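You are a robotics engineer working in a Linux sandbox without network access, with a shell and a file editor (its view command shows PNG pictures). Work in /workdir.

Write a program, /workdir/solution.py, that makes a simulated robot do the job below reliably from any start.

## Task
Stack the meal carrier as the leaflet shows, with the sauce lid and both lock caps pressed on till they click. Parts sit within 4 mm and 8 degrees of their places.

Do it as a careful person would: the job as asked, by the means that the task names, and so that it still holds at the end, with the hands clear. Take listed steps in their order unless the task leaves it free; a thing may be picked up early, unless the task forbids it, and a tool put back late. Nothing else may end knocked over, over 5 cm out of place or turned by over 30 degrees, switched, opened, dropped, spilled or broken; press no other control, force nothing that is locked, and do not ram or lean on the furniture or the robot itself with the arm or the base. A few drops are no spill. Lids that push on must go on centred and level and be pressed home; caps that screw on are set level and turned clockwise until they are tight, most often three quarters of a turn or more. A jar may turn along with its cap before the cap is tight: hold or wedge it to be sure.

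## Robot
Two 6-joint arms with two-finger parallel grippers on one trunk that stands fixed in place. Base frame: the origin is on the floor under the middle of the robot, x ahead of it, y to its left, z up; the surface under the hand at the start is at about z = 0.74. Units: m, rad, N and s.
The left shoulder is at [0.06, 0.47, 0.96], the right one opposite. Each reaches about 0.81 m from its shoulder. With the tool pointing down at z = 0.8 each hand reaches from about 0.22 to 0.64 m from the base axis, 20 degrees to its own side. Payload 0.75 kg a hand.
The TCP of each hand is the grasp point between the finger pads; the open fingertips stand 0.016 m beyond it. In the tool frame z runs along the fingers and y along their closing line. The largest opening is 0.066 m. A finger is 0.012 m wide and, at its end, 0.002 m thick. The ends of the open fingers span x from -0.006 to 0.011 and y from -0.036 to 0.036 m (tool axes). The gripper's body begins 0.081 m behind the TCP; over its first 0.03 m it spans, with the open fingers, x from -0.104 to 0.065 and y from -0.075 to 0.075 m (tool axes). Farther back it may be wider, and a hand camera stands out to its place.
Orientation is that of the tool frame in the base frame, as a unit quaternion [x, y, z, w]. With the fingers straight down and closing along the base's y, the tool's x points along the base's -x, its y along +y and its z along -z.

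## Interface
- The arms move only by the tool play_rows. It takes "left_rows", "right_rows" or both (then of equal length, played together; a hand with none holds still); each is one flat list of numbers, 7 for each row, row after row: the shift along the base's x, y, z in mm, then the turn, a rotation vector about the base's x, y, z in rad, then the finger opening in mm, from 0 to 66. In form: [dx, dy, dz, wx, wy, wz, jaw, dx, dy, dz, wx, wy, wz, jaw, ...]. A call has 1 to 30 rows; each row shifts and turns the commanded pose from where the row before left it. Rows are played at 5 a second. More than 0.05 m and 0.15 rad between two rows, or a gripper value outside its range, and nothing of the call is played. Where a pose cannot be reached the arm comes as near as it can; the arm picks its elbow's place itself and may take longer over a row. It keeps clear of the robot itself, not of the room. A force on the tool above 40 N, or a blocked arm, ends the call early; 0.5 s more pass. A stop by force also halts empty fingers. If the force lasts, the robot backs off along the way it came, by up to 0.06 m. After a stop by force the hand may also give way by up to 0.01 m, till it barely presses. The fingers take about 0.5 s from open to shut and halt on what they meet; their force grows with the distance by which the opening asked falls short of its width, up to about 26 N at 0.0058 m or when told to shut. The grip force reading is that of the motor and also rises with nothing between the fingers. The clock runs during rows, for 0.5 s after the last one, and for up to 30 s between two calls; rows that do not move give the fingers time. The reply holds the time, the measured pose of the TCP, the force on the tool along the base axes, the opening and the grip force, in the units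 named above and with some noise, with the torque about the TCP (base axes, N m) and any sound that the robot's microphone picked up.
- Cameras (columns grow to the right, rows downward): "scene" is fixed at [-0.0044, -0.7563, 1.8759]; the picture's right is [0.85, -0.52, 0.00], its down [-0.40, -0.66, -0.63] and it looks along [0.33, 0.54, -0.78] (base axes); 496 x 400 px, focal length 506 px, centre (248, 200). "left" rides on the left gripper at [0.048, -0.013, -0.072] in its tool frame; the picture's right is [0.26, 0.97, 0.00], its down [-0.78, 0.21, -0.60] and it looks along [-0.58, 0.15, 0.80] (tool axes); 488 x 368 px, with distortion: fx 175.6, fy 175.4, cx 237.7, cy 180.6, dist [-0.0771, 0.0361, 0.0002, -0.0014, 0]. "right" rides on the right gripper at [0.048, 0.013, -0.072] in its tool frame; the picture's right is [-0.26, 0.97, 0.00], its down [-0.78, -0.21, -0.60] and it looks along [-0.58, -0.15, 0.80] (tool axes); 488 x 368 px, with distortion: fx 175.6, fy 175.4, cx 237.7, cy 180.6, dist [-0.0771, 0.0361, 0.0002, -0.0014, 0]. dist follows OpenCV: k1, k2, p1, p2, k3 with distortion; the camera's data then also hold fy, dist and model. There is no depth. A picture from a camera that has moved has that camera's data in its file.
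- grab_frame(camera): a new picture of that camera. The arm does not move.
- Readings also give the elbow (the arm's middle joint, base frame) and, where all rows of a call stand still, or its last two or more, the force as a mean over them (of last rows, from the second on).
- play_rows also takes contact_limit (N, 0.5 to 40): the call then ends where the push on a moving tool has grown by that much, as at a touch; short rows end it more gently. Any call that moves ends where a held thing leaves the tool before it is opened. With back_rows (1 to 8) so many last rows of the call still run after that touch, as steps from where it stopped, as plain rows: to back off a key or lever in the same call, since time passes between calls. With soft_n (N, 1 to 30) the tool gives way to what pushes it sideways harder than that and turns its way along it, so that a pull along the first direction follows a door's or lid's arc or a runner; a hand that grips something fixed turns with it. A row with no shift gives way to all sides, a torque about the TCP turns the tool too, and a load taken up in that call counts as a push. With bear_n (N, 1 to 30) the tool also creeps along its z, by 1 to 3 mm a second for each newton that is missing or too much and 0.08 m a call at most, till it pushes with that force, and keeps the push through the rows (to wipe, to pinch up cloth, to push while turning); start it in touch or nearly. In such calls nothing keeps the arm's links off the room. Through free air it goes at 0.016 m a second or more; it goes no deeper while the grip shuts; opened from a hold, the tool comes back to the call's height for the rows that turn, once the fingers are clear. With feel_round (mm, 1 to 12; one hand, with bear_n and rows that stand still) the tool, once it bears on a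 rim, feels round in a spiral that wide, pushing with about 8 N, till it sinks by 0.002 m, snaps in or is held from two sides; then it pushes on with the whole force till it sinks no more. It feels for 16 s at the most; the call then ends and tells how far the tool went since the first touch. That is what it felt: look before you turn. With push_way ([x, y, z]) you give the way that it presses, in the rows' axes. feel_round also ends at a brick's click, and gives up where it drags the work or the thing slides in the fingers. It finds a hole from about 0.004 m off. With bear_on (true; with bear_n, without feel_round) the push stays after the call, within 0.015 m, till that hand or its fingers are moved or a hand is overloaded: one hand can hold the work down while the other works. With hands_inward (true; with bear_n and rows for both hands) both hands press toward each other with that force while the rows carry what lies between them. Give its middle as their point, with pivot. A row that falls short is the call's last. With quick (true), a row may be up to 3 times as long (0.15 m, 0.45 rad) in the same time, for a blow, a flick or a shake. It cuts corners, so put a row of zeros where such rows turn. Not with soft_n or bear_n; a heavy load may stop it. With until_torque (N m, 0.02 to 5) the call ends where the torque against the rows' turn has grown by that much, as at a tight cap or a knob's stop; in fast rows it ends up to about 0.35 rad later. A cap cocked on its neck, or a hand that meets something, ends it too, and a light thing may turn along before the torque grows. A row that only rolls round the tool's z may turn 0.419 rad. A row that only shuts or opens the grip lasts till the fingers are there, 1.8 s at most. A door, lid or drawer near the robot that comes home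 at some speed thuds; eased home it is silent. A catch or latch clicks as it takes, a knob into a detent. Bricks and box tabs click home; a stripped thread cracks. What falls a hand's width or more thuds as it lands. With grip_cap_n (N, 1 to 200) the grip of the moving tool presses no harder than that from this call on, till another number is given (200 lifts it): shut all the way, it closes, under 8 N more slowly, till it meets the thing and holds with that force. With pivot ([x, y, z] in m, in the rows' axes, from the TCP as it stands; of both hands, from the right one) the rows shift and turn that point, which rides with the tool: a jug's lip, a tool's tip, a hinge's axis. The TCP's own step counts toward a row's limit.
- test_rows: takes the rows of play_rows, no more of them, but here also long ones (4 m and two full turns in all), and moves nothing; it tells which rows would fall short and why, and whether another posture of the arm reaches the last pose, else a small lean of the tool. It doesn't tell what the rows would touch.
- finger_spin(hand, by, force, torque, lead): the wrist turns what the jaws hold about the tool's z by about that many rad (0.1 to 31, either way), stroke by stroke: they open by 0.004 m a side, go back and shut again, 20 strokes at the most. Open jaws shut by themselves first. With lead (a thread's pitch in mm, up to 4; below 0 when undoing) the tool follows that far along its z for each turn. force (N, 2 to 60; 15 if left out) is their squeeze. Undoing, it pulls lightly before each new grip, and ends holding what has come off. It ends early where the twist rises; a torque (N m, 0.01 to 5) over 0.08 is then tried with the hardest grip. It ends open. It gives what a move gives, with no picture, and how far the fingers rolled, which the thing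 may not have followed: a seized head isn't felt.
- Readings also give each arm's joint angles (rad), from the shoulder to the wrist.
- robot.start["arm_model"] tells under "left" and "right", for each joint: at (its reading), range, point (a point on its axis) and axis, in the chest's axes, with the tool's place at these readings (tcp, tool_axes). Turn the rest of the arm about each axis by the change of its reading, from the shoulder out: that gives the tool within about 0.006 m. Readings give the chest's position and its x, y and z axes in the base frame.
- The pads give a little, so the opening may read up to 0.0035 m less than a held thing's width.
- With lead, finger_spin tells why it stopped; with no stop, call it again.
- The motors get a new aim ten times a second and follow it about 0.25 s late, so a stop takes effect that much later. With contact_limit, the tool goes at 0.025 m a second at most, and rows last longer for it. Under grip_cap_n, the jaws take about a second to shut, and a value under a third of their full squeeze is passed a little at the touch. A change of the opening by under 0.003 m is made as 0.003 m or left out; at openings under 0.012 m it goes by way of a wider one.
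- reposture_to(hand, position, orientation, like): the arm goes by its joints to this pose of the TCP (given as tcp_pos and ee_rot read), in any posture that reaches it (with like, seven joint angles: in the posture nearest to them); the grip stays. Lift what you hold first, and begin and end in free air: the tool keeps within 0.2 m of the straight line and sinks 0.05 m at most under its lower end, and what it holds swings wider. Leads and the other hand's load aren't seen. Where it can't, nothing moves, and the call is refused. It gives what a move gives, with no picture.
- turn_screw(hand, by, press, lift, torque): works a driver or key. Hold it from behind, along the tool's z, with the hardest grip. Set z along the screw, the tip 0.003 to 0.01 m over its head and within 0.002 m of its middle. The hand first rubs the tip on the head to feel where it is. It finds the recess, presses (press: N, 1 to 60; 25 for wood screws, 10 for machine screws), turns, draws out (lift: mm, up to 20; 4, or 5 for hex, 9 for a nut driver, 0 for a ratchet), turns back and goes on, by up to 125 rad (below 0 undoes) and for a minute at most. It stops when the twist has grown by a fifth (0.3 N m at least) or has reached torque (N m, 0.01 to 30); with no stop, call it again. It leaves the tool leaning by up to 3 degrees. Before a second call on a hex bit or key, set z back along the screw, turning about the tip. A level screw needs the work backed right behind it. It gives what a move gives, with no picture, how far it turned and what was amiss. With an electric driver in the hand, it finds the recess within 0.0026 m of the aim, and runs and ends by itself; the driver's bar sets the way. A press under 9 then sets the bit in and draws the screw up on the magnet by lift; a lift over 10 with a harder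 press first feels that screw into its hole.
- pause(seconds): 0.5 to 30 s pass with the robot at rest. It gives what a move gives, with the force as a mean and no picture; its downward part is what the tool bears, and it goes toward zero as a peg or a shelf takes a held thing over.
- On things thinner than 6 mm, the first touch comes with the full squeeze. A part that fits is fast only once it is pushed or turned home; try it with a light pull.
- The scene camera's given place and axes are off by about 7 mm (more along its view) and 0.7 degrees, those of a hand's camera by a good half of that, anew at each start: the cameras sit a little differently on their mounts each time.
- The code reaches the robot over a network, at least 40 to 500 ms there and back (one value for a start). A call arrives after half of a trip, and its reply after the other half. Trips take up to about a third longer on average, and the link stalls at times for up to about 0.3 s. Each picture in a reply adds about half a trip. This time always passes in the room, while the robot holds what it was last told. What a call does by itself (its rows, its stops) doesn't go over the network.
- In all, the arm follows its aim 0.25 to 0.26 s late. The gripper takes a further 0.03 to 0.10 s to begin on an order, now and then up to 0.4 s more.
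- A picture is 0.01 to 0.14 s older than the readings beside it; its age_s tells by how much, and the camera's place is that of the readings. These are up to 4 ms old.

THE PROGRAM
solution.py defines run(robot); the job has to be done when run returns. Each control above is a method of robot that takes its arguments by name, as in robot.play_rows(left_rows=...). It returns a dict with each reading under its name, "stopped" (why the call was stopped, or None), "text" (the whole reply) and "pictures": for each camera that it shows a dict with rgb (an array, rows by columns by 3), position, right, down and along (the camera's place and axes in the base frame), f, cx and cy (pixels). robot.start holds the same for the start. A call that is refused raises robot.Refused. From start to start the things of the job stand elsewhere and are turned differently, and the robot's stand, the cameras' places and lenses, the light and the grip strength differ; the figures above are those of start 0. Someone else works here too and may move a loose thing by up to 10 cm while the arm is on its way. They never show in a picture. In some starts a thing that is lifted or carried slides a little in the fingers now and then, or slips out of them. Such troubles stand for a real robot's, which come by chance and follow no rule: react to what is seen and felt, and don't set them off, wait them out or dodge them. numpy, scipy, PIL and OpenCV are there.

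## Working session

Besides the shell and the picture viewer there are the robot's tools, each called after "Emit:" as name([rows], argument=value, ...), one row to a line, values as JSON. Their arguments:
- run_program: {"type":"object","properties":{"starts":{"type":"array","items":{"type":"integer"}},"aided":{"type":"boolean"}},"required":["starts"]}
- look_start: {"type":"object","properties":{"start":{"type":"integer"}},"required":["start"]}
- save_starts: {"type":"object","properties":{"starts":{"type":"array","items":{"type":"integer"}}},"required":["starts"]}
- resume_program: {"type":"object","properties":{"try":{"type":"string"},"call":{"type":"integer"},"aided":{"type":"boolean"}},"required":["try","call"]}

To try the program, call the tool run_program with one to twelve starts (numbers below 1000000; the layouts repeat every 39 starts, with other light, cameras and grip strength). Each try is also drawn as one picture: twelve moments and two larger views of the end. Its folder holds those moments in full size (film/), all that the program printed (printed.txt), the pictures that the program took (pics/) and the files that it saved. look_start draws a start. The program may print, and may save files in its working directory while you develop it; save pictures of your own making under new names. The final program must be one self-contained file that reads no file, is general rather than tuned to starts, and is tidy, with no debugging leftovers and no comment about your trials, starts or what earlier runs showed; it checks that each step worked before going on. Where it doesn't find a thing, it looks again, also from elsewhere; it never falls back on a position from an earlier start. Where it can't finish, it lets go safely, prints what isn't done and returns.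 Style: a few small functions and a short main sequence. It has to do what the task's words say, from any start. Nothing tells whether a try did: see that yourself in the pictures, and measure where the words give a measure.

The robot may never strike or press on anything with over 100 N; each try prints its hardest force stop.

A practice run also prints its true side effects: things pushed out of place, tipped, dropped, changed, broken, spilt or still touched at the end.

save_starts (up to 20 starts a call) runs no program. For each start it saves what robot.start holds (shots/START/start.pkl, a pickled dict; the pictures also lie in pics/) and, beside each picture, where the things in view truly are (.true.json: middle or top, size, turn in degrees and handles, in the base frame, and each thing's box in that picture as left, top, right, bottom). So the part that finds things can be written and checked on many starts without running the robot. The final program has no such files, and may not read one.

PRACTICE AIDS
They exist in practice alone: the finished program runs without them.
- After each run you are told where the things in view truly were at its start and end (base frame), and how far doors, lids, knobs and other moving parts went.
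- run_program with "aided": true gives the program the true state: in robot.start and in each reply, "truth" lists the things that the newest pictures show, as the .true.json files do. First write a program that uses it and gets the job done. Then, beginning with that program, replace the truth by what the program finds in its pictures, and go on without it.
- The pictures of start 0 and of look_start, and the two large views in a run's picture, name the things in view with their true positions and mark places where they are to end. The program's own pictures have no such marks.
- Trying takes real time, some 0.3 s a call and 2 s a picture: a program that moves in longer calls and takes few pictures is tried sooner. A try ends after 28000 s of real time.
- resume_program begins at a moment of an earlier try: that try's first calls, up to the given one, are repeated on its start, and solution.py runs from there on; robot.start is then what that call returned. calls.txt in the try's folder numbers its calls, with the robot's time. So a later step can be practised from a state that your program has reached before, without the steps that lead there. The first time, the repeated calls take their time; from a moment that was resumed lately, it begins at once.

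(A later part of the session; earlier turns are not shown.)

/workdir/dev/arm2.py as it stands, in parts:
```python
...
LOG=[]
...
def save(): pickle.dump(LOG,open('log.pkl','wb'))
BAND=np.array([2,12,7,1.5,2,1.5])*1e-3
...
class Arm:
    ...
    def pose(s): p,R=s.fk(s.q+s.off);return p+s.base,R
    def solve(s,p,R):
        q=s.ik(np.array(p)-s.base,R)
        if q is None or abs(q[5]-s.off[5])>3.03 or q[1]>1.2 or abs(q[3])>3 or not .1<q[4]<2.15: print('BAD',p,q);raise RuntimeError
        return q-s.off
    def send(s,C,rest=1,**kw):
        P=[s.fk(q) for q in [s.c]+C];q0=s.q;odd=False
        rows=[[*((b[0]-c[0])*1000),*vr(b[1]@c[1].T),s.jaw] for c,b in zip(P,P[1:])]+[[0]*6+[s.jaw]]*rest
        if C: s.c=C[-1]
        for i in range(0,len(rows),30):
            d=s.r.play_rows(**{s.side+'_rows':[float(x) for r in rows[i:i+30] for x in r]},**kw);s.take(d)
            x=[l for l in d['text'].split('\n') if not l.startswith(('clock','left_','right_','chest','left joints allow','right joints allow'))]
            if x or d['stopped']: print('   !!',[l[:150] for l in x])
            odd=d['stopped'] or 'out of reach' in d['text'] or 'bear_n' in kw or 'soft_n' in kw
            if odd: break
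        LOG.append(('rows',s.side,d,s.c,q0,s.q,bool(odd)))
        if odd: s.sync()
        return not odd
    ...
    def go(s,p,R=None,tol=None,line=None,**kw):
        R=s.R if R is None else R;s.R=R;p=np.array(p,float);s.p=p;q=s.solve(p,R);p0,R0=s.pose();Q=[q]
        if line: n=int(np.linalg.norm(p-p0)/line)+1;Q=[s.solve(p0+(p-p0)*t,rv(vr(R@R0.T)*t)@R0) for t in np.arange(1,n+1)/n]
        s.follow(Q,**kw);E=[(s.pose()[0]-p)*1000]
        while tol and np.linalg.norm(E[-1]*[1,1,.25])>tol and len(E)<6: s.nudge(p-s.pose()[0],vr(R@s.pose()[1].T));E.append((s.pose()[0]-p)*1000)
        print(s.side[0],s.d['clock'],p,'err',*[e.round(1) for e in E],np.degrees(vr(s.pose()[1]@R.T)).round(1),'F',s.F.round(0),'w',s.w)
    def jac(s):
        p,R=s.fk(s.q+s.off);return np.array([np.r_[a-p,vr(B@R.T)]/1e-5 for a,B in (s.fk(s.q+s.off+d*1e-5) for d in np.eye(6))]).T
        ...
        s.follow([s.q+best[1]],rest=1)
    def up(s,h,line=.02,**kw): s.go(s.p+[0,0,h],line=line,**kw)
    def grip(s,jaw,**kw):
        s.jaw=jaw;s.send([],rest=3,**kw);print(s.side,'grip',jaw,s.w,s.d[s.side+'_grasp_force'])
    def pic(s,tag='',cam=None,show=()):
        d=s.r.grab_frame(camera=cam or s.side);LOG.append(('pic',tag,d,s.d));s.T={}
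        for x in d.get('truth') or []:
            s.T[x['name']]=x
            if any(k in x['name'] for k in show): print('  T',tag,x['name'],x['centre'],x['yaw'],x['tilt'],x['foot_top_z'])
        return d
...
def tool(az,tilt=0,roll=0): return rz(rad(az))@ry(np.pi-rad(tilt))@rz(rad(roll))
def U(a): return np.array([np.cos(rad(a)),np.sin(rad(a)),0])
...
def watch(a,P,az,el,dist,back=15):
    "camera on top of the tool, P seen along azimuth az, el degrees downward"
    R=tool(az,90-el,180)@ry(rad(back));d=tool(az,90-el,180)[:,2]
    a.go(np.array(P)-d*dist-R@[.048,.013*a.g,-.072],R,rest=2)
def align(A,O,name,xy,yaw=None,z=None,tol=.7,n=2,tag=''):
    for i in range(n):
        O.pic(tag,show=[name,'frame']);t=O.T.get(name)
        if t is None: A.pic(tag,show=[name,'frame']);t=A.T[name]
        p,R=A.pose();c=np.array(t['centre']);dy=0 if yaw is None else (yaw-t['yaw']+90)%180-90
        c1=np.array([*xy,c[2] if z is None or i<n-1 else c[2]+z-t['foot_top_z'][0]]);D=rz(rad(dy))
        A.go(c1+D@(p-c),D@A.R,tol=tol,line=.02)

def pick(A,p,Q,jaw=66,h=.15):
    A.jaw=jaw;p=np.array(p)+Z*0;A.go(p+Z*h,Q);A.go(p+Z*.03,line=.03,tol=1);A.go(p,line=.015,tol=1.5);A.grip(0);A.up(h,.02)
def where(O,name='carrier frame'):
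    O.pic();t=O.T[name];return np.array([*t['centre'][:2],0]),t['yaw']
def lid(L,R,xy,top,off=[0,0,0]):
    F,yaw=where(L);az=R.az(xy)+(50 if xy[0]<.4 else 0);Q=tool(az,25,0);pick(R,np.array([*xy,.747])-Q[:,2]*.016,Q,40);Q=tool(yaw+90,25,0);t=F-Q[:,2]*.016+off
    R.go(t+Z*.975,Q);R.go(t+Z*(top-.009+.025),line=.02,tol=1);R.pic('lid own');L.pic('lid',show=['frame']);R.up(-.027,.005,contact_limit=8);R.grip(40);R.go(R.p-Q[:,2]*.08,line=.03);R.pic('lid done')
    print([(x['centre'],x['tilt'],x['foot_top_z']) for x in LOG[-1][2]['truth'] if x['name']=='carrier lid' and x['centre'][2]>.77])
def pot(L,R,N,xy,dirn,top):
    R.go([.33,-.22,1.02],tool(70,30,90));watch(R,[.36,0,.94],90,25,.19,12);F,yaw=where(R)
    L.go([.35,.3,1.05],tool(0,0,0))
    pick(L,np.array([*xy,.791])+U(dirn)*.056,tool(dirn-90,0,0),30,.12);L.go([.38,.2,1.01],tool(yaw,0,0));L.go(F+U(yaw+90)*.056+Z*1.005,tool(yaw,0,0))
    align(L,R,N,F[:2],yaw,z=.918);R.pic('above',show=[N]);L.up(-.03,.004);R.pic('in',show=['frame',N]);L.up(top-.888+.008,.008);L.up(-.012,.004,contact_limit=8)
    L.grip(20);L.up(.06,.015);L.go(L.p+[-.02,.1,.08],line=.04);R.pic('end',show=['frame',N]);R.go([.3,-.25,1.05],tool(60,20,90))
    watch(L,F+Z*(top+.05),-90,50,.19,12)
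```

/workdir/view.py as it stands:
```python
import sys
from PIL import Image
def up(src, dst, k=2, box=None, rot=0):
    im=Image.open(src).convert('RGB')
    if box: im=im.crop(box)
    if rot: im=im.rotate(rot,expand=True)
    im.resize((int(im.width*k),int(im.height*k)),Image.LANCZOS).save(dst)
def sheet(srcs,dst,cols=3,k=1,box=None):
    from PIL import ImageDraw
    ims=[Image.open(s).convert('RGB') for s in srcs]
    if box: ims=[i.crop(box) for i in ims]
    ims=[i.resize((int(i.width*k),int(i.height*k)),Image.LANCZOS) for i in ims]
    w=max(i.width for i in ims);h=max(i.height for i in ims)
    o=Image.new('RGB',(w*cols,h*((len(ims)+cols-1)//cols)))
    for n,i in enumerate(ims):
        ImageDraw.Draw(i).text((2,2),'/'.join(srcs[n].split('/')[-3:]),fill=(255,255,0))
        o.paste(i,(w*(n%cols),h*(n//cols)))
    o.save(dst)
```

Emit:
resume_program(try="014_start0", call=228, aided=true)

```text
start 0: the program ran to its end; ended at 528 s after 109 calls; force stops 0; side effects: cantina tub lid is still touched; cantina tub lid does not stay where it was left; picture: runs/015_start0/film.png
truly, at the start (base frame, m): carrier frame middle [0.535, 0.021, 0.839], turned 15.0 degrees; blue carrier pot middle [0.328, 0.234, 0.767], turned -77.0 degrees; yellow carrier pot middle [0.535, 0.222, 0.767], turned -124.0 degrees; red carrier pot middle [0.518, 0.421, 0.767], turned 176.0 degrees; carrier lid middle [0.312, -0.123, 0.748], turned -87.0 degrees; carrier lid middle [0.579, -0.147, 0.748], turned 0.0 degrees; carrier lid middle [0.325, -0.267, 0.748], turned 4.0 degrees; pot divider middle [0.604, -0.316, 0.766], turned -60.0 degrees; sauce tub middle [0.318, -0.412, 0.754], turned 57.0 degrees; carrier handle middle [0.364, 0.036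, 0.762], turned -65.0 degrees; sauce lid middle [0.539, -0.292, 0.754], turned 122.0 degrees; lock cap middle [0.481, -0.113, 0.75], turned -116.0 degrees; lock cap middle [0.396, -0.422, 0.75], turned 42.0 degrees; meal carrier leaflet middle [0.764, 0.06, 0.873], turned -87.0 degrees
truly, at the end (base frame, m): carrier frame middle [0.361, 0.001, 0.839], turned -2.0 degrees; blue carrier pot middle [0.36, 0.001, 0.772], turned -2.0 degrees; yellow carrier pot middle [0.361, 0.0, 0.829], turned 178.0 degrees; red carrier pot middle [0.518, 0.421, 0.767], turned 176.0 degrees; carrier lid middle [0.359, 0.001, 0.794], turned -102.0 degrees; carrier lid middle [0.579, -0.147, 0.748], turned 0.0 degrees; carrier lid middle [0.325, -0.267, 0.748], turned 4.0 degrees; sauce tub middle [0.36, 0.001, 0.819], turned 56.0 degrees; carrier handle middle [0.328, 0.42, 0.762], turned 0.0 degrees; sauce lid middle [0.359, 0.002, 0.842], turned -168.0 degrees; lock cap middle [0.481, -0.113, 0.75], turned -116.0 degrees; lock cap middle [0.396, -0.422, 0.75], turned 42.0 degrees; meal carrier leaflet middle [0.764, 0.06, 0.873], turned -87.0 degrees; drying board middle [0.559, -0.342, 0.751], turned -59.0 degrees
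truly, parts that move: white pizza box lid flap turns from 90 (shut) to 0 (open) degrees: 0 at the start, 0 to 0 on the way, 0 at the end
1 [0.82, 0.849]
r 484.6 [ 0.3592 -0.0045  0.8343] err [1.9 0.4 2.4] [ 0.2 -0.3 -0.2] F [-0.  0.  0.] w 0.0382
  T in yellow carrier pot [0.361, 0.0, 0.829] 178.0 0 [0.802, 0.857]
  T in sauce tub [0.361, 0.001, 0.819] 56.0 1 [0.805, 0.834]
r 487.9 [ 0.3632 -0.0045  0.8543] err [-2.   0.4 -3.7] [ 0.3  0.5 -1.7] [ 0.2 -0.2 -0.1] F [-1. -0. -2.] w 0.0382
  T above [0, 0, 0] sauce tub [0.363, 0.001, 0.835] 56.0 1 [0.821, 0.849]
   !! ["stopped in row 6 (right hand): the force on the tool changed by as much as was asked; the commanded pose now lies on the row's line, as far along as t"]
r 491.4 [ 0.3632 -0.0045  0.8343] err [3.3 3.3 8.6] [ 0.9 -0.6  0. ] F [ 0. -0.  2.] w 0.0382
  T in yellow carrier pot [0.361, 0.001, 0.829] 178.0 0 [0.802, 0.857]
  T in sauce tub [0.366, 0.004, 0.826] 56.0 2 [0.811, 0.84]
right grip 52 0.0522 0.0
r 495.4 [ 0.3627 -0.0318  0.9095] err [-1.3 -0.6 -4.5] [-0.1  0.2  0.1] F [3. 3. 0.] w 0.0522
  T tub done sauce tub [0.36, 0.001, 0.819] 56.0 0 [0.805, 0.833]
r 497.9 [ 0.3627 -0.1318  0.9895] err [ 1.9 -1.3  2.7] [-0.3  0.  -0.2] F [4. 3. 0.] w 0.0522
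r 500.8 [ 0.5329 -0.2949  0.9175] err [-1.3 -0.2 -2.7] [ 0.4  0.1 -0. ] F [0. 0. 1.] w 0.066
r 505.3 [ 0.5329 -0.2949  0.7975] err [-1.4  0.2  1.8] [-1.7 -0.8 -0.4] [-0.6 -0.5 -0.6] [-0.1 -0.3 -0.1] F [-2. -0.  1.] w 0.066
r 506.8 [ 0.5329 -0.2949  0.7675] err [0.9 0.4 0.7] [-0.1 -0.3  0. ] F [-3. -1.  0.] w 0.066
right grip 0 0.045 26.2
r 511.2 [ 0.5329 -0.2949  0.9175] err [ 0.3 -2.1  0.7] [-0.2 -0.  -0.6] F [ 0.  0. -2.] w 0.045
r 514.1 [ 0.3629 -0.1045  0.965 ] err [-1.2  1.2 -0.5] [-0.1 -0.5  0.1] F [ 0.  1. -2.] w 0.045
r 516.1 [ 0.3629 -0.0045  0.875 ] err [-1.5  0.9  0.2] [-0.2  0.1  0.3] F [-2. -4.  0.] w 0.045
  T  carrier frame [0.361, 0.001, 0.839] -2.0 0 [0.74, 0.938]
  T  sauce lid [0.361, -0.001, 0.861] -168.0 0 [0.856, 0.866]
r 518.0 [ 0.3604 -0.0016  0.8752] err [ 0.5 -0.4 -0. ] [-0.1  0.1  0.1] F [-2. -3. -0.] w 0.045
  T  carrier frame [0.361, 0.001, 0.839] -2.0 0 [0.74, 0.938]
  T  sauce lid [0.36, 0.001, 0.861] -168.0 0 [0.856, 0.866]
r 526.4 [ 0.3609 -0.002   0.8592] err [0.9 0.6 0.4] [ 0.1 -0.9 -0.8] [ 0.1 -1.1 -1.5] [ 0.2 -1.1 -2.4] [-0.7  1.  -2.5] [-0.8  0.8 -2.8] [0.1 0.4 0.2] F [-1. -0.  2.] w 0.045
  T slid own sauce tub [0.36, 0.001, 0.819] 56.0 0 [0.805, 0.833]
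  T slid own sauce lid [0.359, 0.002, 0.842] -168.0 0 [0.837, 0.847]
  T slid sauce tub [0.36, 0.001, 0.819] 56.0 0 [0.805, 0.833]
  T slid sauce lid [0.359, 0.002, 0.842] -168.0 0 [0.837, 0.847]
```

```bash
cd /workdir && grep -E "sauce tub" runs/015_start0/printed.txt | cut -c1-120 | head -12; cat > dev/p8.py <<'E'
def run(robot):
  try:
    L=Arm(robot,'left');R=Arm(robot,'right');R.R=Q=tool(89,20,0);p0=np.array([0.3609,-0.002,0.8612])
    for off in ([-.004,0,0],[0,.003,0],[.002,0,0]):
        R.go(p0+off,tol=.8,line=.01);L.pic('above %s'%off,show=['sauce lid']);R.up(-.02,.004,contact_limit=5);L.pic('in',show=['sauce'])
    for k in range(5):
        R.up(-.006,.003);L.pic('press',show=['sauce'])
    R.grip(60);R.go(p0-Q[:,2]*.06,line=.03);R.pic('done',show=['sauce']);L.pic('done')
    R.go(R.p+[0,-.1,.08],line=.04)
    lid(L,R,[.325,-.267],.859)
    pot(L,R,'red carrier pot',[.518,.421],86,.859)
    L.go([.3,.2,1.1],tool(-70,40,180));watch(L,[.36,0,.92],-90,30,.2,12)
    lid(L,R,[.579,-.147],.916)
    R.go([.33,-.22,1.02],tool(70,30,90));watch(R,[.36,0,.94],90,25,.19,12);F,yaw=where(R)
    L.go([.33,.3,1.05],tool(0,0,0));Q=tool(0,15,0);pick(L,np.array([.328,.42,.765])-Q[:,2]*.016,Q,50,.22);Q=tool(yaw,15,0);N='carrier handle'
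    L.go(F+Z*.995+[0,.08,0],Q);L.go(F+Z*.995,Q);align(L,R,N,F[:2],yaw,z=.945);R.pic('above',show=[N]);L.pic('own');L.up(-.032,.004,contact_limit=8);R.pic('in',show=[N]);L.grip(40);L.go(L.p+[-.01,.02,.06],line=.02)
    R.pic('handle',show=[N,'frame']);L.go(L.p+[0,.1,.03],line=.04)
  finally: save()
E
sed -i "s/R.go(t+Z\*.975,Q);R.go(t+Z\*(top/R.go(t+Z*.975-U(90)*.06,Q);R.go(t+Z*.975,Q);R.go(t+Z*(top/" dev/arm2.py; cat dev/arm2.py dev/p8.py > solution.py; python dev/fake.py runs/015_start0; tail -1 runs/015_start0/calls.txt
```

```text
  T  sauce tub [0.364, -0.001, 0.857] 56.0 0 [0.843, 0.871]
  T  sauce tub [0.363, 0.002, 0.856] 55.0 1 [0.841, 0.87]
  T tub own sauce tub [0.363, 0.001, 0.838] 56.0 1 [0.823, 0.852]
  T above [0.002, 0, 0] sauce tub [0.365, 0.001, 0.838] 56.0 1 [0.824, 0.853]
  T in sauce tub [0.364, 0.002, 0.822] 56.0 1 [0.807, 0.836]
  T above [0, -0.003, 0] sauce tub [0.362, -0.002, 0.836] 56.0 0 [0.822, 0.85]
  T in sauce tub [0.363, 0.001, 0.819] 56.0 1 [0.805, 0.834]
  T above [-0.004, 0, 0] sauce tub [0.358, 0.001, 0.835] 56.0 1 [0.82, 0.849]
  T in sauce tub [0.361, 0.001, 0.819] 56.0 1 [0.805, 0.834]
  T above [0, 0, 0] sauce tub [0.363, 0.001, 0.835] 56.0 1 [0.821, 0.849]
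  T in sauce tub [0.366, 0.004, 0.826] 56.0 2 [0.811, 0.84]
  T tub done sauce tub [0.36, 0.001, 0.819] 56.0 0 [0.805, 0.833]
ok 748.9
337 527.3 s grab_frame
```

Emit:
resume_program(try="015_start0", call=337, aided=true)

```text
start 0: the program ran to its end; ended at 765 s after 147 calls; force stops 1, the hardest at 41 N; side effects: none; picture: runs/016_start0/film.png
truly, at the start (base frame, m): carrier frame middle [0.535, 0.021, 0.839], turned 15.0 degrees; blue carrier pot middle [0.328, 0.234, 0.767], turned -77.0 degrees; yellow carrier pot middle [0.535, 0.222, 0.767], turned -124.0 degrees; red carrier pot middle [0.518, 0.421, 0.767], turned 176.0 degrees; carrier lid middle [0.312, -0.123, 0.748], turned -87.0 degrees; carrier lid middle [0.579, -0.147, 0.748], turned 0.0 degrees; carrier lid middle [0.325, -0.267, 0.748], turned 4.0 degrees; pot divider middle [0.604, -0.316, 0.766], turned -60.0 degrees; sauce tub middle [0.318, -0.412, 0.754], turned 57.0 degrees; carrier handle middle [0.364, 0.036, 0.762], turned -65.0 degrees; sauce lid middle [0.539, -0.292, 0.754], turned 122.0 degrees; lock cap middle [0.481, -0.113, 0.75], turned -116.0 degrees; lock cap middle [0.396, -0.422, 0.75], turned 42.0 degrees; meal carrier leaflet middle [0.764, 0.06, 0.873], turned -87.0 degrees
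truly, at the end (base frame, m): carrier frame middle [0.361, 0.001, 0.839], turned -2.0 degrees; blue carrier pot middle [0.361, 0.002, 0.772], turned -2.0 degrees; yellow carrier pot middle [0.36, 0.002, 0.829], turned 178.0 degrees; red carrier pot middle [0.36, 0.001, 0.886], turned 178.0 degrees; carrier lid middle [0.36, 0.002, 0.794], turned -102.0 degrees; carrier lid middle [0.36, 0.001, 0.908], turned 56.0 degrees; carrier lid middle [0.36, 0.002, 0.851], turned 5.0 degrees; carrier handle middle [0.362, 0.001, 0.938], turned -2.0 degrees; lock cap middle [0.481, -0.113, 0.75], turned -116.0 degrees; lock cap middle [0.396, -0.422, 0.75], turned 42.0 degrees; drying board middle [0.559, -0.342, 0.751], turned -59.0 degrees
truly, parts that move: white pizza box lid flap turns from 90 (shut) to 0 (open) degrees: 0 at the start, 0 to 0 on the way, 0 at the end
 0.1 -1.7 -3.7] [-0.3 -0.3 -0.2] [-0.1  0.1  0.3] F [ 2. -0. -2.] w 0.0505
   !! ['stops so far: 1, the hardest at 41 N']
l 730.1 [0.3239 0.42   0.7805] err [-0.1  0.5 -1.9] [0.1 0.2 0.5] F [ 1. -1.  2.] w 0.0505
   !! ['stops so far: 1, the hardest at 41 N']
left grip 0 0.015 25.7
   !! ['stops so far: 1, the hardest at 41 N']
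l 735.2 [0.3239 0.42   1.0005] err [-5.5 -4.3  0.9] [-0.9 -0.4 -1.3] F [-0.  0. -3.] w 0.015
   !! ['stops so far: 1, the hardest at 41 N']
l 738.4 [0.361 0.081 0.995] err [-2.5 -0.7 -7. ] [ 0.4  1.4 -1.3] F [-2.  4. -2.] w 0.015
   !! ['stops so far: 1, the hardest at 41 N']
l 739.8 [0.361 0.001 0.995] err [-5.   1.2 -4.1] [ 0.4  0.8 -0.6] F [-2.  6. -3.] w 0.015
  T  carrier frame [0.361, 0.001, 0.839] -2.0 0 [0.74, 0.938]
  T  carrier handle [0.36, 0.0, 0.974] -3.0 1 [0.952, 0.997]
   !! ['stops so far: 1, the hardest at 41 N']
   !! ['stops so far: 1, the hardest at 41 N']
   !! ['stops so far: 1, the hardest at 41 N']
   !! ['stops so far: 1, the hardest at 41 N']
   !! ['stops so far: 1, the hardest at 41 N']
   !! ['stops so far: 1, the hardest at 41 N']
l 748.2 [0.357  0.0031 0.9909] err [ 0.9  0.8 -7. ] [ 1.3  1.6 -5.7] [ 0.7  0.6 -2.9] [ 1.1  0.3 -1.4] [-0.8 -1.2  0.4] [-1.2 -0.3  0.7] [ 0.2 -0.   0. ] F [ 0. -1. -3.] w 0.015
  T  carrier frame [0.361, 0.001, 0.839] -2.0 0 [0.74, 0.938]
  T  carrier handle [0.36, 0.002, 0.976] -1.0 1 [0.952, 0.999]
   !! ['stops so far: 1, the hardest at 41 N']
   !! ['stops so far: 1, the hardest at 41 N']
   !! ['stops so far: 1, the hardest at 41 N']
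   !! ['stops so far: 1, the hardest at 41 N']
l 753.9 [0.3568 0.0019 0.9845] err [ 0.6 -1.9  5.3] [-1.6  0.3  1.1] [-0.4 -0.6  1.1] [ 0.  -0.  -0.1] [ 0.2  0.  -0. ] F [-2.  4. -3.] w 0.015
  T above carrier handle [0.361, 0.001, 0.968] -2.0 1 [0.946, 0.991]
   !! ['stops so far: 1, the hardest at 41 N']
l 758.4 [0.3568 0.0019 0.9525] err [ 0.4 -1.2  2.7] [-0.1 -0.   0.2] F [-1.  1.  2.] w 0.0147
  T in carrier handle [0.362, 0.0, 0.94] -2.0 3 [0.915, 0.964]
   !! ['stops so far: 1, the hardest at 41 N']
left grip 40 0.0398 0.1
   !! ['stops so far: 1, the hardest at 41 N']
l 762.5 [0.3468 0.0219 1.0125] err [ 1.9  0.4 -0.3] [-0.  -0.3  0.1] F [ 2. -2. -1.] w 0.0398
  T handle carrier frame [0.361, 0.001, 0.839] -2.0 0 [0.74, 0.938]
  T handle carrier handle [0.362, 0.001, 0.938] -2.0 0 [0.916, 0.96]
   !! ['stops so far: 1, the hardest at 41 N']
l 764.8 [0.3468 0.1219 1.0425] err [-1.9  2.1 -0.8] [-0.2 -0.3 -0.5] F [ 2. -3.  2.] w 0.0398
```

```bash
cd /workdir && grep -v "stops so far" runs/016_start0/printed.txt | cut -c1-170 | sed -E 's/err (\[[^]]*\] )*(\[[^]]*\]) \[[^]]*\] F/err \2 F/' | head -44; grep -n -B3 -A1 "41 N" runs/016_start0/printed.txt | head -8 | cut -c1-250; grep "^\[(" runs/016_start0/printed.txt
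```

```text
r 532.8 [ 0.3569 -0.002   0.8612] err [-0.4 -0.1 -2. ] F [ 1.  3. -2.] w 0.045
  T above [-0.004, 0, 0] sauce lid [0.356, 0.001, 0.845] -168.0 0 [0.84, 0.85]
   !! ["stopped in row 6 (right hand): the force on the tool changed by as much as was asked; the commanded pose now lies on the row's line, as far along as t"]
r 536.0 [ 0.3569 -0.002   0.8412] err [ 2.6  1.  10.5] F [ 2. -0.  3.] w 0.045
  T in sauce tub [0.361, 0.001, 0.82] 56.0 2 [0.805, 0.834]
  T in sauce lid [0.359, 0.002, 0.837] -168.0 1 [0.832, 0.843]
r 540.5 [0.3609 0.001  0.8612] err [ 0.1  0.8 -0.6] F [-3. -4. -0.] w 0.045
  T above [0, 0.003, 0] sauce lid [0.361, 0.005, 0.846] -168.0 1 [0.841, 0.852]
   !! ["stopped in row 5 (right hand): the force on the tool changed by as much as was asked; the commanded pose now lies on the row's line, as far along as t"]
r 543.1 [0.3609 0.001  0.8412] err [ 0.9  2.2 11. ] F [-0.  0.  2.] w 0.045
  T in sauce tub [0.36, 0.0, 0.819] 56.0 1 [0.805, 0.833]
  T in sauce lid [0.361, 0.006, 0.838] -168.0 1 [0.832, 0.843]
r 550.2 [ 0.3629 -0.002   0.8612] err [-0.4  0.  -1.6] F [ 1.  1. -2.] w 0.045
  T above [0.002, 0, 0] sauce lid [0.362, 0.001, 0.845] -168.0 1 [0.84, 0.851]
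   !! ["stopped in row 5 (right hand): the force on the tool changed by as much as was asked; the commanded pose now lies on the row's line, as far along as t"]
r 553.3 [ 0.3629 -0.002   0.8412] err [ 0.9  3.6 10.8] F [2. 1. 2.] w 0.045
  T in sauce tub [0.36, 0.0, 0.819] 55.0 0 [0.805, 0.833]
  T in sauce lid [0.363, 0.005, 0.838] -168.0 1 [0.832, 0.843]
r 556.1 [ 0.3629 -0.002   0.8352] err [ 1.6  5.  15.6] F [-0. -1. 18.] w 0.045
  T press sauce tub [0.361, 0.001, 0.819] 55.0 1 [0.805, 0.833]
  T press sauce lid [0.364, 0.006, 0.837] -168.0 2 [0.831, 0.843]
r 559.4 [ 0.3629 -0.002   0.8292] err [ 1.8  7.4 13.3] F [-0.  1. 18.] w 0.0452
  T press sauce tub [0.361, 0.001, 0.819] 55.0 0 [0.805, 0.833]
  T press sauce lid [0.364, 0.008, 0.834] -168.0 16 [0.821, 0.848]
r 562.9 [ 0.3629 -0.002   0.8232] err [0.1 5.1 6.7] F [-1.  1. 21.] w 0.042
  T press sauce tub [0.361, 0.001, 0.819] 57.0 0 [0.805, 0.833]
  T press sauce lid [0.362, 0.007, 0.835] -166.0 18 [0.82, 0.85]
r 565.6 [ 0.3629 -0.002   0.8172] err [ 0.4  5.3 12.4] F [-2. -1. 28.] w 0.042
  T press sauce tub [0.361, 0.001, 0.819] 57.0 0 [0.805, 0.833]
  T press sauce lid [0.363, 0.007, 0.835] -166.0 18 [0.821, 0.85]
r 568.8 [ 0.3629 -0.002   0.8112] err [ 1.   6.  19.3] F [-1. -2.  4.] w 0.042
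  T press sauce tub [0.362, 0.002, 0.819] 57.0 0 [0.805, 0.833]
  T press sauce lid [0.363, 0.007, 0.836] -166.0 17 [0.821, 0.85]
right grip 60 0.0563 0.1
r 576.2 [ 0.3605 -0.0225  0.9176] err [ 0.6 -2.4 -5.4] F [-1.  1. -2.] w 0.06
  T done sauce tub [0.361, 0.0, 0.819] 59.0 0 [0.805, 0.833]
  T done sauce lid [0.362, 0.006, 0.835] -164.0 15 [0.822, 0.848]
r 579.1 [ 0.3605 -0.1225  0.9976] err [ 0.2 -0.4  1.4] F [3. 2. 1.] w 0.06
r 581.8 [ 0.3247 -0.2738  0.9115] err [2.1 2.9 3. ] F [ 4.  2. -0.] w 0.04
r 585.2 [ 0.3247 -0.2738  0.7915] err [ 0.1 -0.3 -0.6] F [0. 0. 2.] w 0.04
r 586.7 [ 0.3247 -0.2738  0.7615] err [-0.2 -1.   0.4] F [-3. -1.  4.] w 0.04
right grip 0 0.0175 25.9
r 591.0 [ 0.3247 -0.2738  0.9115] err [-2.4 -1.   0.3] F [ 0.  0. -3.] w 0.0175
r 593.2 [ 0.3608 -0.0658  0.9895] err [-1.4  0.4 -4. ] F [-3. -2. -1.] w 0.0175
28-r 565.6 [ 0.3629 -0.002   0.8172] err [ 0.4  5.3 12.4] [ 1.2 -0.8  0.5] F [-2. -1. 28.] w 0.042
29-  T press sauce tub [0.361, 0.001, 0.819] 57.0 0 [0.805, 0.833]
30-  T press sauce lid [0.363, 0.007, 0.835] -166.0 18 [0.821, 0.85]
31:   !! ['stops so far: 1, the hardest at 41 N', 'stopped in row 8 (right hand): the force on the tool passed its limit at 41 N (the readings are from after the stop); the commanded pose is now the me']
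32-r 568.8 [ 0.3629 -0.002   0.8112] err [ 1.   6.  19.3] [ 1.5 -1.   0.3] F [-1. -2.  4.] w 0.042
33-  T press sauce tub [0.362, 0.002, 0.819] 57.0 0 [0.805, 0.833]
34-  T press sauce lid [0.363, 0.007, 0.836] -166.0 17 [0.821, 0.85]
35:   !! ['stops so far: 1, the hardest at 41 N']
[([0.36, 0.002, 0.794], 0, [0.786, 0.802]), ([0.36, 0.002, 0.851], 0, [0.843, 0.859])]
[([0.36, 0.002, 0.794], 0, [0.786, 0.802]), ([0.36, 0.001, 0.908], 0, [0.9, 0.916]), ([0.36, 0.002, 0.851], 0, [0.843, 0.859])]
```

```bash
cd /workdir && python - <<'E'
s=open('dev/arm2.py').read()
s=s.replace("'left joints allow','right joints allow'))","'left joints allow','right joints allow','stops so far'))")
s=s.replace("    def up(s","""    def push(s,F,depth=0,n=5,**kw):
        q=s.solve(s.p-Z*depth,s.R);t=s.jac()[:3].T@[0,0,-F]/KP;c=q-s.sag+t+np.clip(t+q-s.q,-BAND,BAND)
        s.send([s.c+(c-s.c)*k/n for k in range(1,n+1)],rest=2,**kw);print('push',F,((s.pose()[0]-s.p)*1000).round(1),s.F)
    def up(s""").replace("CAL=","KP=np.array([43,265,227,10.4,37,10.4])\nCAL=",1)
open('dev/arm2.py','w').write(s)
E
cat > dev/p9.py <<'E'
def run(robot):
  try:
    L=Arm(robot,'left');R=Arm(robot,'right');R.R=Q=tool(89,20,0);p0=np.array([0.3609,-0.002,0.8612])
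    R.go(p0,tol=.8,line=.01);L.pic('above',show=['sauce']);R.up(-.006,.003,tol=.8);L.pic('near',show=['sauce']);R.push(2,.004);L.pic('in',show=['sauce'])
    for F in (5,9,13,18,24):
        R.push(F,.008);L.pic('press',show=['sauce'])
    R.push(0,.008);R.grip(60);R.go(p0-Q[:,2]*.06,line=.03);R.pic('done',show=['sauce']);L.pic('done')
  finally: save()
E
cat dev/arm2.py dev/p9.py > solution.py; python dev/fake.py runs/015_start0
```

```text
ok 561.5
```

Emit:
resume_program(try="015_start0", call=337, aided=true)

```text
start 0: the program ran to its end; ended at 564 s after 28 calls; force stops 0; side effects: none; picture: runs/017_start0/film.png
truly, at the start (base frame, m): carrier frame middle [0.535, 0.021, 0.839], turned 15.0 degrees; blue carrier pot middle [0.328, 0.234, 0.767], turned -77.0 degrees; yellow carrier pot middle [0.535, 0.222, 0.767], turned -124.0 degrees; red carrier pot middle [0.518, 0.421, 0.767], turned 176.0 degrees; carrier lid middle [0.312, -0.123, 0.748], turned -87.0 degrees; carrier lid middle [0.579, -0.147, 0.748], turned 0.0 degrees; carrier lid middle [0.325, -0.267, 0.748], turned 4.0 degrees; pot divider middle [0.604, -0.316, 0.766], turned -60.0 degrees; sauce tub middle [0.318, -0.412, 0.754], turned 57.0 degrees; carrier handle middle [0.364, 0.036, 0.762], turned -65.0 degrees; sauce lid middle [0.539, -0.292, 0.754], turned 122.0 degrees; lock cap middle [0.481, -0.113, 0.75], turned -116.0 degrees; lock cap middle [0.396, -0.422, 0.75], turned 42.0 degrees; meal carrier leaflet middle [0.764, 0.06, 0.873], turned -87.0 degrees
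truly, at the end (base frame, m): carrier frame middle [0.361, 0.001, 0.839], turned -2.0 degrees; blue carrier pot middle [0.36, 0.001, 0.772], turned -2.0 degrees; yellow carrier pot middle [0.361, 0.002, 0.829], turned 178.0 degrees; red carrier pot middle [0.518, 0.421, 0.767], turned 176.0 degrees; carrier lid middle [0.359, 0.001, 0.794], turned -102.0 degrees; carrier lid middle [0.579, -0.147, 0.748], turned 0.0 degrees; carrier lid middle [0.325, -0.267, 0.748], turned 4.0 degrees; sauce tub middle [0.361, 0.002, 0.819], turned 55.0 degrees; carrier handle middle [0.328, 0.42, 0.762], turned 0.0 degrees; sauce lid middle [0.361, 0.002, 0.832], turned -167.0 degrees; lock cap middle [0.481, -0.113, 0.75], turned -116.0 degrees; lock cap middle [0.396, -0.422, 0.75], turned 42.0 degrees; drying board middle [0.559, -0.342, 0.751], turned -59.0 degrees; meal carrier leaflet middle [0.764, 0.06, 0.873], turned -87.0 degrees
r 535.1 [ 0.3609 -0.002   0.8612] err [-0.7 -0.8 -6. ] [ 0.6 -1.8 -5.4] [-0.1 -1.7 -2.8] [ 0.1 -1.1 -2. ] [ 0.1 -0.8 -1.5] [-1.2  1.6 -0.4] [0.5 0.3 0.2] F [ 2.  3. -2.] w 0.045
  T above sauce tub [0.36, 0.001, 0.819] 56.0 0 [0.805, 0.833]
  T above sauce lid [0.359, 0.002, 0.846] -168.0 0 [0.841, 0.851]
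r 539.8 [ 0.3609 -0.002   0.8552] err [-0.3 -1.4  1.2] [-0.9 -1.3 -0. ] [-0.5 -0.1 -0.5] [ 0.3 -0.2 -0.1] F [-0. -1.  1.] w 0.045
  T near sauce tub [0.36, 0.001, 0.819] 56.0 0 [0.805, 0.833]
  T near sauce lid [0.36, 0.001, 0.841] -168.0 0 [0.835, 0.846]
push 2 [-0.6 -1.2 -7.5] [-1.74 -2.15  0.55]
  T in sauce tub [0.36, 0.0, 0.819] 55.0 0 [0.805, 0.833]
  T in sauce lid [0.36, 0.0, 0.833] -168.0 1 [0.828, 0.839]
push 5 [-0.1 -0.7 -8.6] [-1.2  -1.41  8.77]
  T press sauce tub [0.36, 0.0, 0.819] 55.0 0 [0.805, 0.833]
  T press sauce lid [0.36, 0.0, 0.833] -167.0 1 [0.827, 0.838]
   !! ['heard: snap']
push 9 [-0.4 -0.6 -9.5] [-0.71 -0.12 13.91]
  T press sauce tub [0.36, 0.0, 0.819] 55.0 0 [0.805, 0.833]
  T press sauce lid [0.36, 0.0, 0.832] -167.0 1 [0.826, 0.837]
push 13 [-0.4 -0.9 -9.8] [ 0.39  1.82 18.97]
  T press sauce tub [0.36, 0.0, 0.819] 55.0 0 [0.804, 0.833]
  T press sauce lid [0.36, 0.0, 0.832] -167.0 1 [0.826, 0.837]
push 18 [ -0.5  -1.2 -10.2] [ 0.84  4.57 19.56]
  T press sauce tub [0.36, -0.001, 0.819] 56.0 1 [0.805, 0.833]
  T press sauce lid [0.36, -0.001, 0.832] -166.0 1 [0.826, 0.837]
push 24 [ -0.7  -5.9 -18.5] [ 3.13  7.43 18.9 ]
  T press sauce tub [0.36, -0.001, 0.819] 56.0 1 [0.805, 0.833]
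  T press sauce lid [0.36, -0.001, 0.832] -166.0 1 [0.826, 0.837]
push 0 [  1.2  -0.9 -12.1] [ 1.25  1.23 -2.19]
right grip 60 0.0597 0.0
r 563.0 [ 0.3605 -0.0225  0.9176] err [-0.4  1.6 -4. ] [ 0.1 -0.3  0. ] F [-0.  0. -3.] w 0.0597
  T done sauce tub [0.361, 0.002, 0.819] 55.0 0 [0.805, 0.833]
  T done sauce lid [0.361, 0.002, 0.832] -167.0 0 [0.827, 0.837]
```

```bash
cd /workdir && cat > dev/p10.py <<'E'
def run(robot):
  try:
    L=Arm(robot,'left');R=Arm(robot,'right');N='lock cap'
    def tl(tag):
        L.pic(tag);T=[x for x in LOG[-1][2]['truth'] if x['name']==N and x['centre'][2]>.8];print('  ',tag,[(x['centre'],x['tilt'],x['foot_top_z']) for x in T],L.T['carrier frame']['centre'],L.T['carrier frame']['yaw']);return T
    watch(L,[.36,0,.945],-90,20,.17,10);F,yaw=where(L)
    for g,xy,offs in ((1,[.481,-.113],([.004,0,0],[0,-.003,0],[0,.002,0],[0,0,0])),(-1,[.396,-.422],([-.002,0,0],))):
        rod=F+g*U(yaw)*.071;R.go([.33,-.22,1.02],tool(70,30,0));Q=tool(40 if g>0 else 70,25,0);pick(R,np.array([*xy,.749])-Q[:,2]*.016,Q,40);R.pic('own');Q=tool(52 if g>0 else 70,25,0);t=rod-Q[:,2]*.016
        R.go(t+Z*.99+[0,-.08,0],Q);R.go(t+Z*.975,Q);R.go(t+Z*.957,tol=1,line=.01);T=min(tl('cap'),key=lambda x:-x['centre'][2]);p0=R.pose()[0]+rod+Z*.9525-T['centre'];R.pic('own')
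        for off in offs:
            R.go(p0+off,tol=.8,line=.01);tl('above %s'%off);R.push(1,.016);tl('in')
        for Fz in (5,9,13,18):
            R.push(Fz,.018);tl('press')
        R.push(0,.018);R.grip(40);R.go(R.p-Q[:,2]*.05,line=.02);R.pic('done');tl('done')
  finally: save()
E
cat dev/arm2.py dev/p10.py > solution.py; tail -1 runs/016_start0/calls.txt
```

```text
484 764.8 s play_rows
```

Emit:
resume_program(try="016_start0", call=484, aided=true)

```text
start 0: the program ran to its end; ended at 916 s after 104 calls; force stops 1, the hardest at 41 N; side effects: none; picture: runs/018_start0/film.png
truly, at the start (base frame, m): carrier frame middle [0.535, 0.021, 0.839], turned 15.0 degrees; blue carrier pot middle [0.328, 0.234, 0.767], turned -77.0 degrees; yellow carrier pot middle [0.535, 0.222, 0.767], turned -124.0 degrees; red carrier pot middle [0.518, 0.421, 0.767], turned 176.0 degrees; carrier lid middle [0.312, -0.123, 0.748], turned -87.0 degrees; carrier lid middle [0.579, -0.147, 0.748], turned 0.0 degrees; carrier lid middle [0.325, -0.267, 0.748], turned 4.0 degrees; pot divider middle [0.604, -0.316, 0.766], turned -60.0 degrees; sauce tub middle [0.318, -0.412, 0.754], turned 57.0 degrees; carrier handle middle [0.364, 0.036, 0.762], turned -65.0 degrees; sauce lid middle [0.539, -0.292, 0.754], turned 122.0 degrees; lock cap middle [0.481, -0.113, 0.75], turned -116.0 degrees; lock cap middle [0.396, -0.422, 0.75], turned 42.0 degrees; meal carrier leaflet middle [0.764, 0.06, 0.873], turned -87.0 degrees
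truly, at the end (base frame, m): carrier frame middle [0.364, 0.002, 0.839], turned -3.0 degrees; blue carrier pot middle [0.364, 0.003, 0.772], turned -3.0 degrees; yellow carrier pot middle [0.363, 0.002, 0.829], turned 177.0 degrees; red carrier pot middle [0.363, 0.003, 0.886], turned 177.0 degrees; carrier lid middle [0.363, 0.002, 0.794], turned -103.0 degrees; carrier lid middle [0.363, 0.003, 0.908], turned 56.0 degrees; carrier lid middle [0.363, 0.002, 0.851], turned 4.0 degrees; carrier handle middle [0.364, 0.003, 0.938], turned -3.0 degrees; lock cap middle [0.435, -0.001, 0.935], turned -104.0 degrees; lock cap middle [0.298, -0.045, 0.749], turned 70.0 degrees; meal carrier leaflet middle [0.764, 0.06, 0.873], turned -87.0 degrees
truly, parts that move: white pizza box lid flap turns from 90 (shut) to 0 (open) degrees: 0 at the start, 0 to 0 on the way, 0 at the end; white pizza box back wall turns from 90 (shut) to 0 (open) degrees: -0 at the start, -0 to -0 on the way, -0 at the end
0.0403
   done [([0.435, 0.0, 0.935], 0, [0.925, 0.946])] [0.364, 0.002, 0.839] -2.0
r 860.5 [ 0.33 -0.22  1.02] err [2.5 2.2 6.1] [ 0.7 -0.7  0.5] F [3. 3. 1.] w 0.0403
r 863.0 [ 0.3937 -0.4284  0.9135] err [-3.3  0.5  0.4] [ 0.3 -0.3  0.3] F [-1.  0.  2.] w 0.0403
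r 867.7 [ 0.3937 -0.4284  0.7935] err [ 1.5  2.7 -0.5] [ 0.4  1.1 -1. ] [ 0.1  0.7 -1.1] [0.3 0.2 0.2] F [-1.  0.  1.] w 0.0403
r 869.3 [ 0.3937 -0.4284  0.7635] err [-0.3 -0.1 -2.4] [0.5 0.2 0. ] F [-0. -0.  1.] w 0.0403
right grip 0 0.018 26.0
r 873.7 [ 0.3937 -0.4284  0.9135] err [ 1.1 -4.9  4. ] [-1.1 -0.5 -0.7] F [ 0.  0. -2.] w 0.018
r 877.6 [ 0.2888 -0.0816  1.0045] err [ 0.7 -3.1 -1.6] [-0.4 -0.4 -0.8] F [-2. -4. -1.] w 0.018
r 879.0 [ 0.2888 -0.0016  0.9895] err [ 3.4  1.1 -1.3] [-0.2 -0.3 -0.4] F [-2. -3. -1.] w 0.018
r 884.5 [ 0.2888 -0.0016  0.9715] err [ 0.9  0.4 -1.7] [ 0.2 -1.7 -5.1] [-1.3  0.2  1.2] [ 0.  -0.4  1.2] [ 0.2 -0.1 -0. ] F [ 1.  2. -1.] w 0.018
   cap [([0.435, 0.0, 0.935], 0, [0.925, 0.946]), ([0.29, 0.003, 0.962], 0, [0.951, 0.973])] [0.364, 0.002, 0.839] -2.0
r 893.3 [ 0.2879 -0.0004  0.9632] err [-0.9 -0.7 -1.6] [ 0.7 -1.3 -2.5] [ 0.9 -1.2 -3.1] [ 0.6  1.4 -3.1] [ 0.3  1.4 -3.4] [-0.5 -0.4 -4.4] [-0.2  0.2 -0.1] F [-0.  0.  3.] w 0.0177
   above [-0.002, 0, 0] [([0.435, 0.0, 0.935], 0, [0.925, 0.946]), ([0.289, 0.005, 0.948], 1, [0.937, 0.959])] [0.364, 0.002, 0.839] -2.0
push 1 [ 0.8  2.1 -5.4] [-1.11 -1.39 14.1 ]
   in [([0.435, 0.0, 0.935], 0, [0.925, 0.946]), ([0.29, 0.008, 0.948], 3, [0.937, 0.959])] [0.364, 0.002, 0.839] -2.0
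push 5 [ 0.8  2.5 -5.7] [ 0.26  0.76 17.41]
   press [([0.435, 0.0, 0.935], 0, [0.925, 0.946]), ([0.29, 0.008, 0.948], 3, [0.936, 0.959])] [0.364, 0.002, 0.839] -2.0
push 9 [-0.2  1.6 -6.7] [ 1.79  3.7  19.35]
   press [([0.435, 0.0, 0.935], 0, [0.925, 0.946]), ([0.289, 0.007, 0.947], 3, [0.936, 0.959])] [0.364, 0.002, 0.839] -2.0
push 13 [ -1.   -8.1 -24.6] [ 0.24 -0.52 14.27]
   press [([0.435, 0.0, 0.935], 0, [0.925, 0.946]), ([0.286, -0.008, 0.94], 45, [0.924, 0.956])] [0.364, 0.002, 0.839] -2.0
push 18 [ -1.1  -8.8 -25.4] [ 0.57 -0.95 20.32]
   press [([0.435, 0.0, 0.935], 0, [0.925, 0.946]), ([0.285, -0.008, 0.94], 45, [0.924, 0.956])] [0.364, 0.002, 0.839] -2.0
push 0 [  0.2  -3.3 -21.7] [-0.01 -0.3  -0.53]
   !! ['heard: thud']
right grip 40 0.0405 0.0
r 914.2 [ 0.2807 -0.0202  1.0085] err [-1.5 -1.8 -1.8] [-0.5  0.2 -0.2] F [ 0. -1. -2.] w 0.0405
   done [([0.435, -0.001, 0.935], 0, [0.925, 0.946])] [0.364, 0.002, 0.839] -3.0
```

```bash
cd /workdir && grep -v "stops so far" runs/018_start0/printed.txt | cut -c1-170 | sed -E 's/err (\[[^]]*\] )*(\[[^]]*\]) \[[^]]*\] F/err \2 F/' | sed -n 10,42p; python -c "
from view import *
import glob
f=sorted(glob.glob('runs/018_start0/pics/*.png'));print(len(f))
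sheet([f[i] for i in (3,4,5,13,18,19)],'v/a.png',3,2,(90,20,400,250))"
```

```text
r 800.7 [ 0.4287 -0.008   0.9715] err [-0.4  0.  -2. ] F [-1. -3.  0.] w 0.0177
   cap [([0.431, -0.003, 0.954], 0, [0.944, 0.965])] [0.362, 0.001, 0.839] -3.0
r 809.5 [ 0.4342 -0.0077  0.968 ] err [-0.1  0.4  0.2] F [1. 1. 0.] w 0.0177
   above [0.004, 0, 0] [([0.437, -0.003, 0.953], 1, [0.942, 0.963])] [0.362, 0.001, 0.839] -3.0
push 1 [ 1.2  1.8 -5.4] [ 0.77  0.86 11.54]
   in [([0.438, -0.001, 0.948], 2, [0.937, 0.959])] [0.362, 0.002, 0.839] -3.0
r 820.7 [ 0.4302 -0.0107  0.968 ] err [-0.3 -0.8 -2.2] F [-0.  1. -0
   above [0, -0.003, 0] [([0.432, -0.007, 0.951], 4, [0.939, 0.962])] [0.362, 0.002, 0.839] -3.0
push 1 [ 1.5  1.6 -5.2] [ 0.41  0.57 11.44]
   in [([0.434, -0.005, 0.948], 2, [0.937, 0.959])] [0.362, 0.002, 0.839] -3.0
r 830.7 [ 0.4302 -0.0057  0.968 ] err [0.1 0.6 1.7] F [-1. -1. -2.] w 0.018
   above [0, 0.002, 0] [([0.433, -0.001, 0.955], 2, [0.944, 0.966])] [0.363, 0.001, 0.839] -3.0
push 1 [  0.9  -1.5 -15.1] [2.18 1.7  2.08]
   in [([0.433, -0.003, 0.938], 3, [0.926, 0.949])] [0.363, 0.001, 0.839] -3.0
r 836.8 [ 0.4302 -0.0077  0.968 ] err [-0.1  0.6  0.5] F [ 0. -0. -2.] w 0.018
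   above [0, 0, 0] [([0.432, -0.003, 0.953], 3, [0.942, 0.965])] [0.363, 0.001, 0.839] -4.0
push 1 [  0.9  -0.4 -13.9] [3.18 3.48 1.82]
   in [([0.433, -0.004, 0.939], 2, [0.928, 0.95])] [0.363, 0.001, 0.839] -4.0
push 5 [  0.6  -0.8 -16.7] [2.93 3.18 7.33]
   press [([0.433, -0.004, 0.936], 1, [0.926, 0.947])] [0.363, 0.001, 0.839] -4.0
   !! ['heard: snap']
push 9 [  0.7  -0.9 -17.7] [ 3.15  3.84 12.79]
   press [([0.434, -0.004, 0.935], 0, [0.925, 0.946])] [0.363, 0.001, 0.839] -4.0
push 13 [  0.6  -1.3 -17.9] [ 4.02  4.37 15.07]
   press [([0.434, -0.004, 0.935], 0, [0.925, 0.946])] [0.363, 0.001, 0.839] -4.0
push 18 [ -1.2  -4.1 -24.6] [ 4.98  5.63 17.03]
   press [([0.434, -0.005, 0.935], 0, [0.925, 0.946])] [0.363, 0.0, 0.839] -4.0
push 0 [ -2.   -3.4 -24.3] [-1.53 -2.22 -7.82]
right grip 40 0.04 0.1
r 857.4 [ 0.4172 -0.0244  1.0133] err [0.2 1.9 2. ] F [-0.  1. -1.] w 0.0403
   done [([0.435, 0.0, 0.935], 0, [0.925, 0.946])] [0.364, 0.002, 0.839] -2.0
r 860.5 [ 0.33 -0.22  1.02] err [2.5 2.2 6.1] F [3. 3. 1.] w 0.0403
r 863.0 [ 0.3937 -0.4284  0.9135] err [-3.3  0.5  0.4] F [-1.  0.  2.] w 0.0403
29
```

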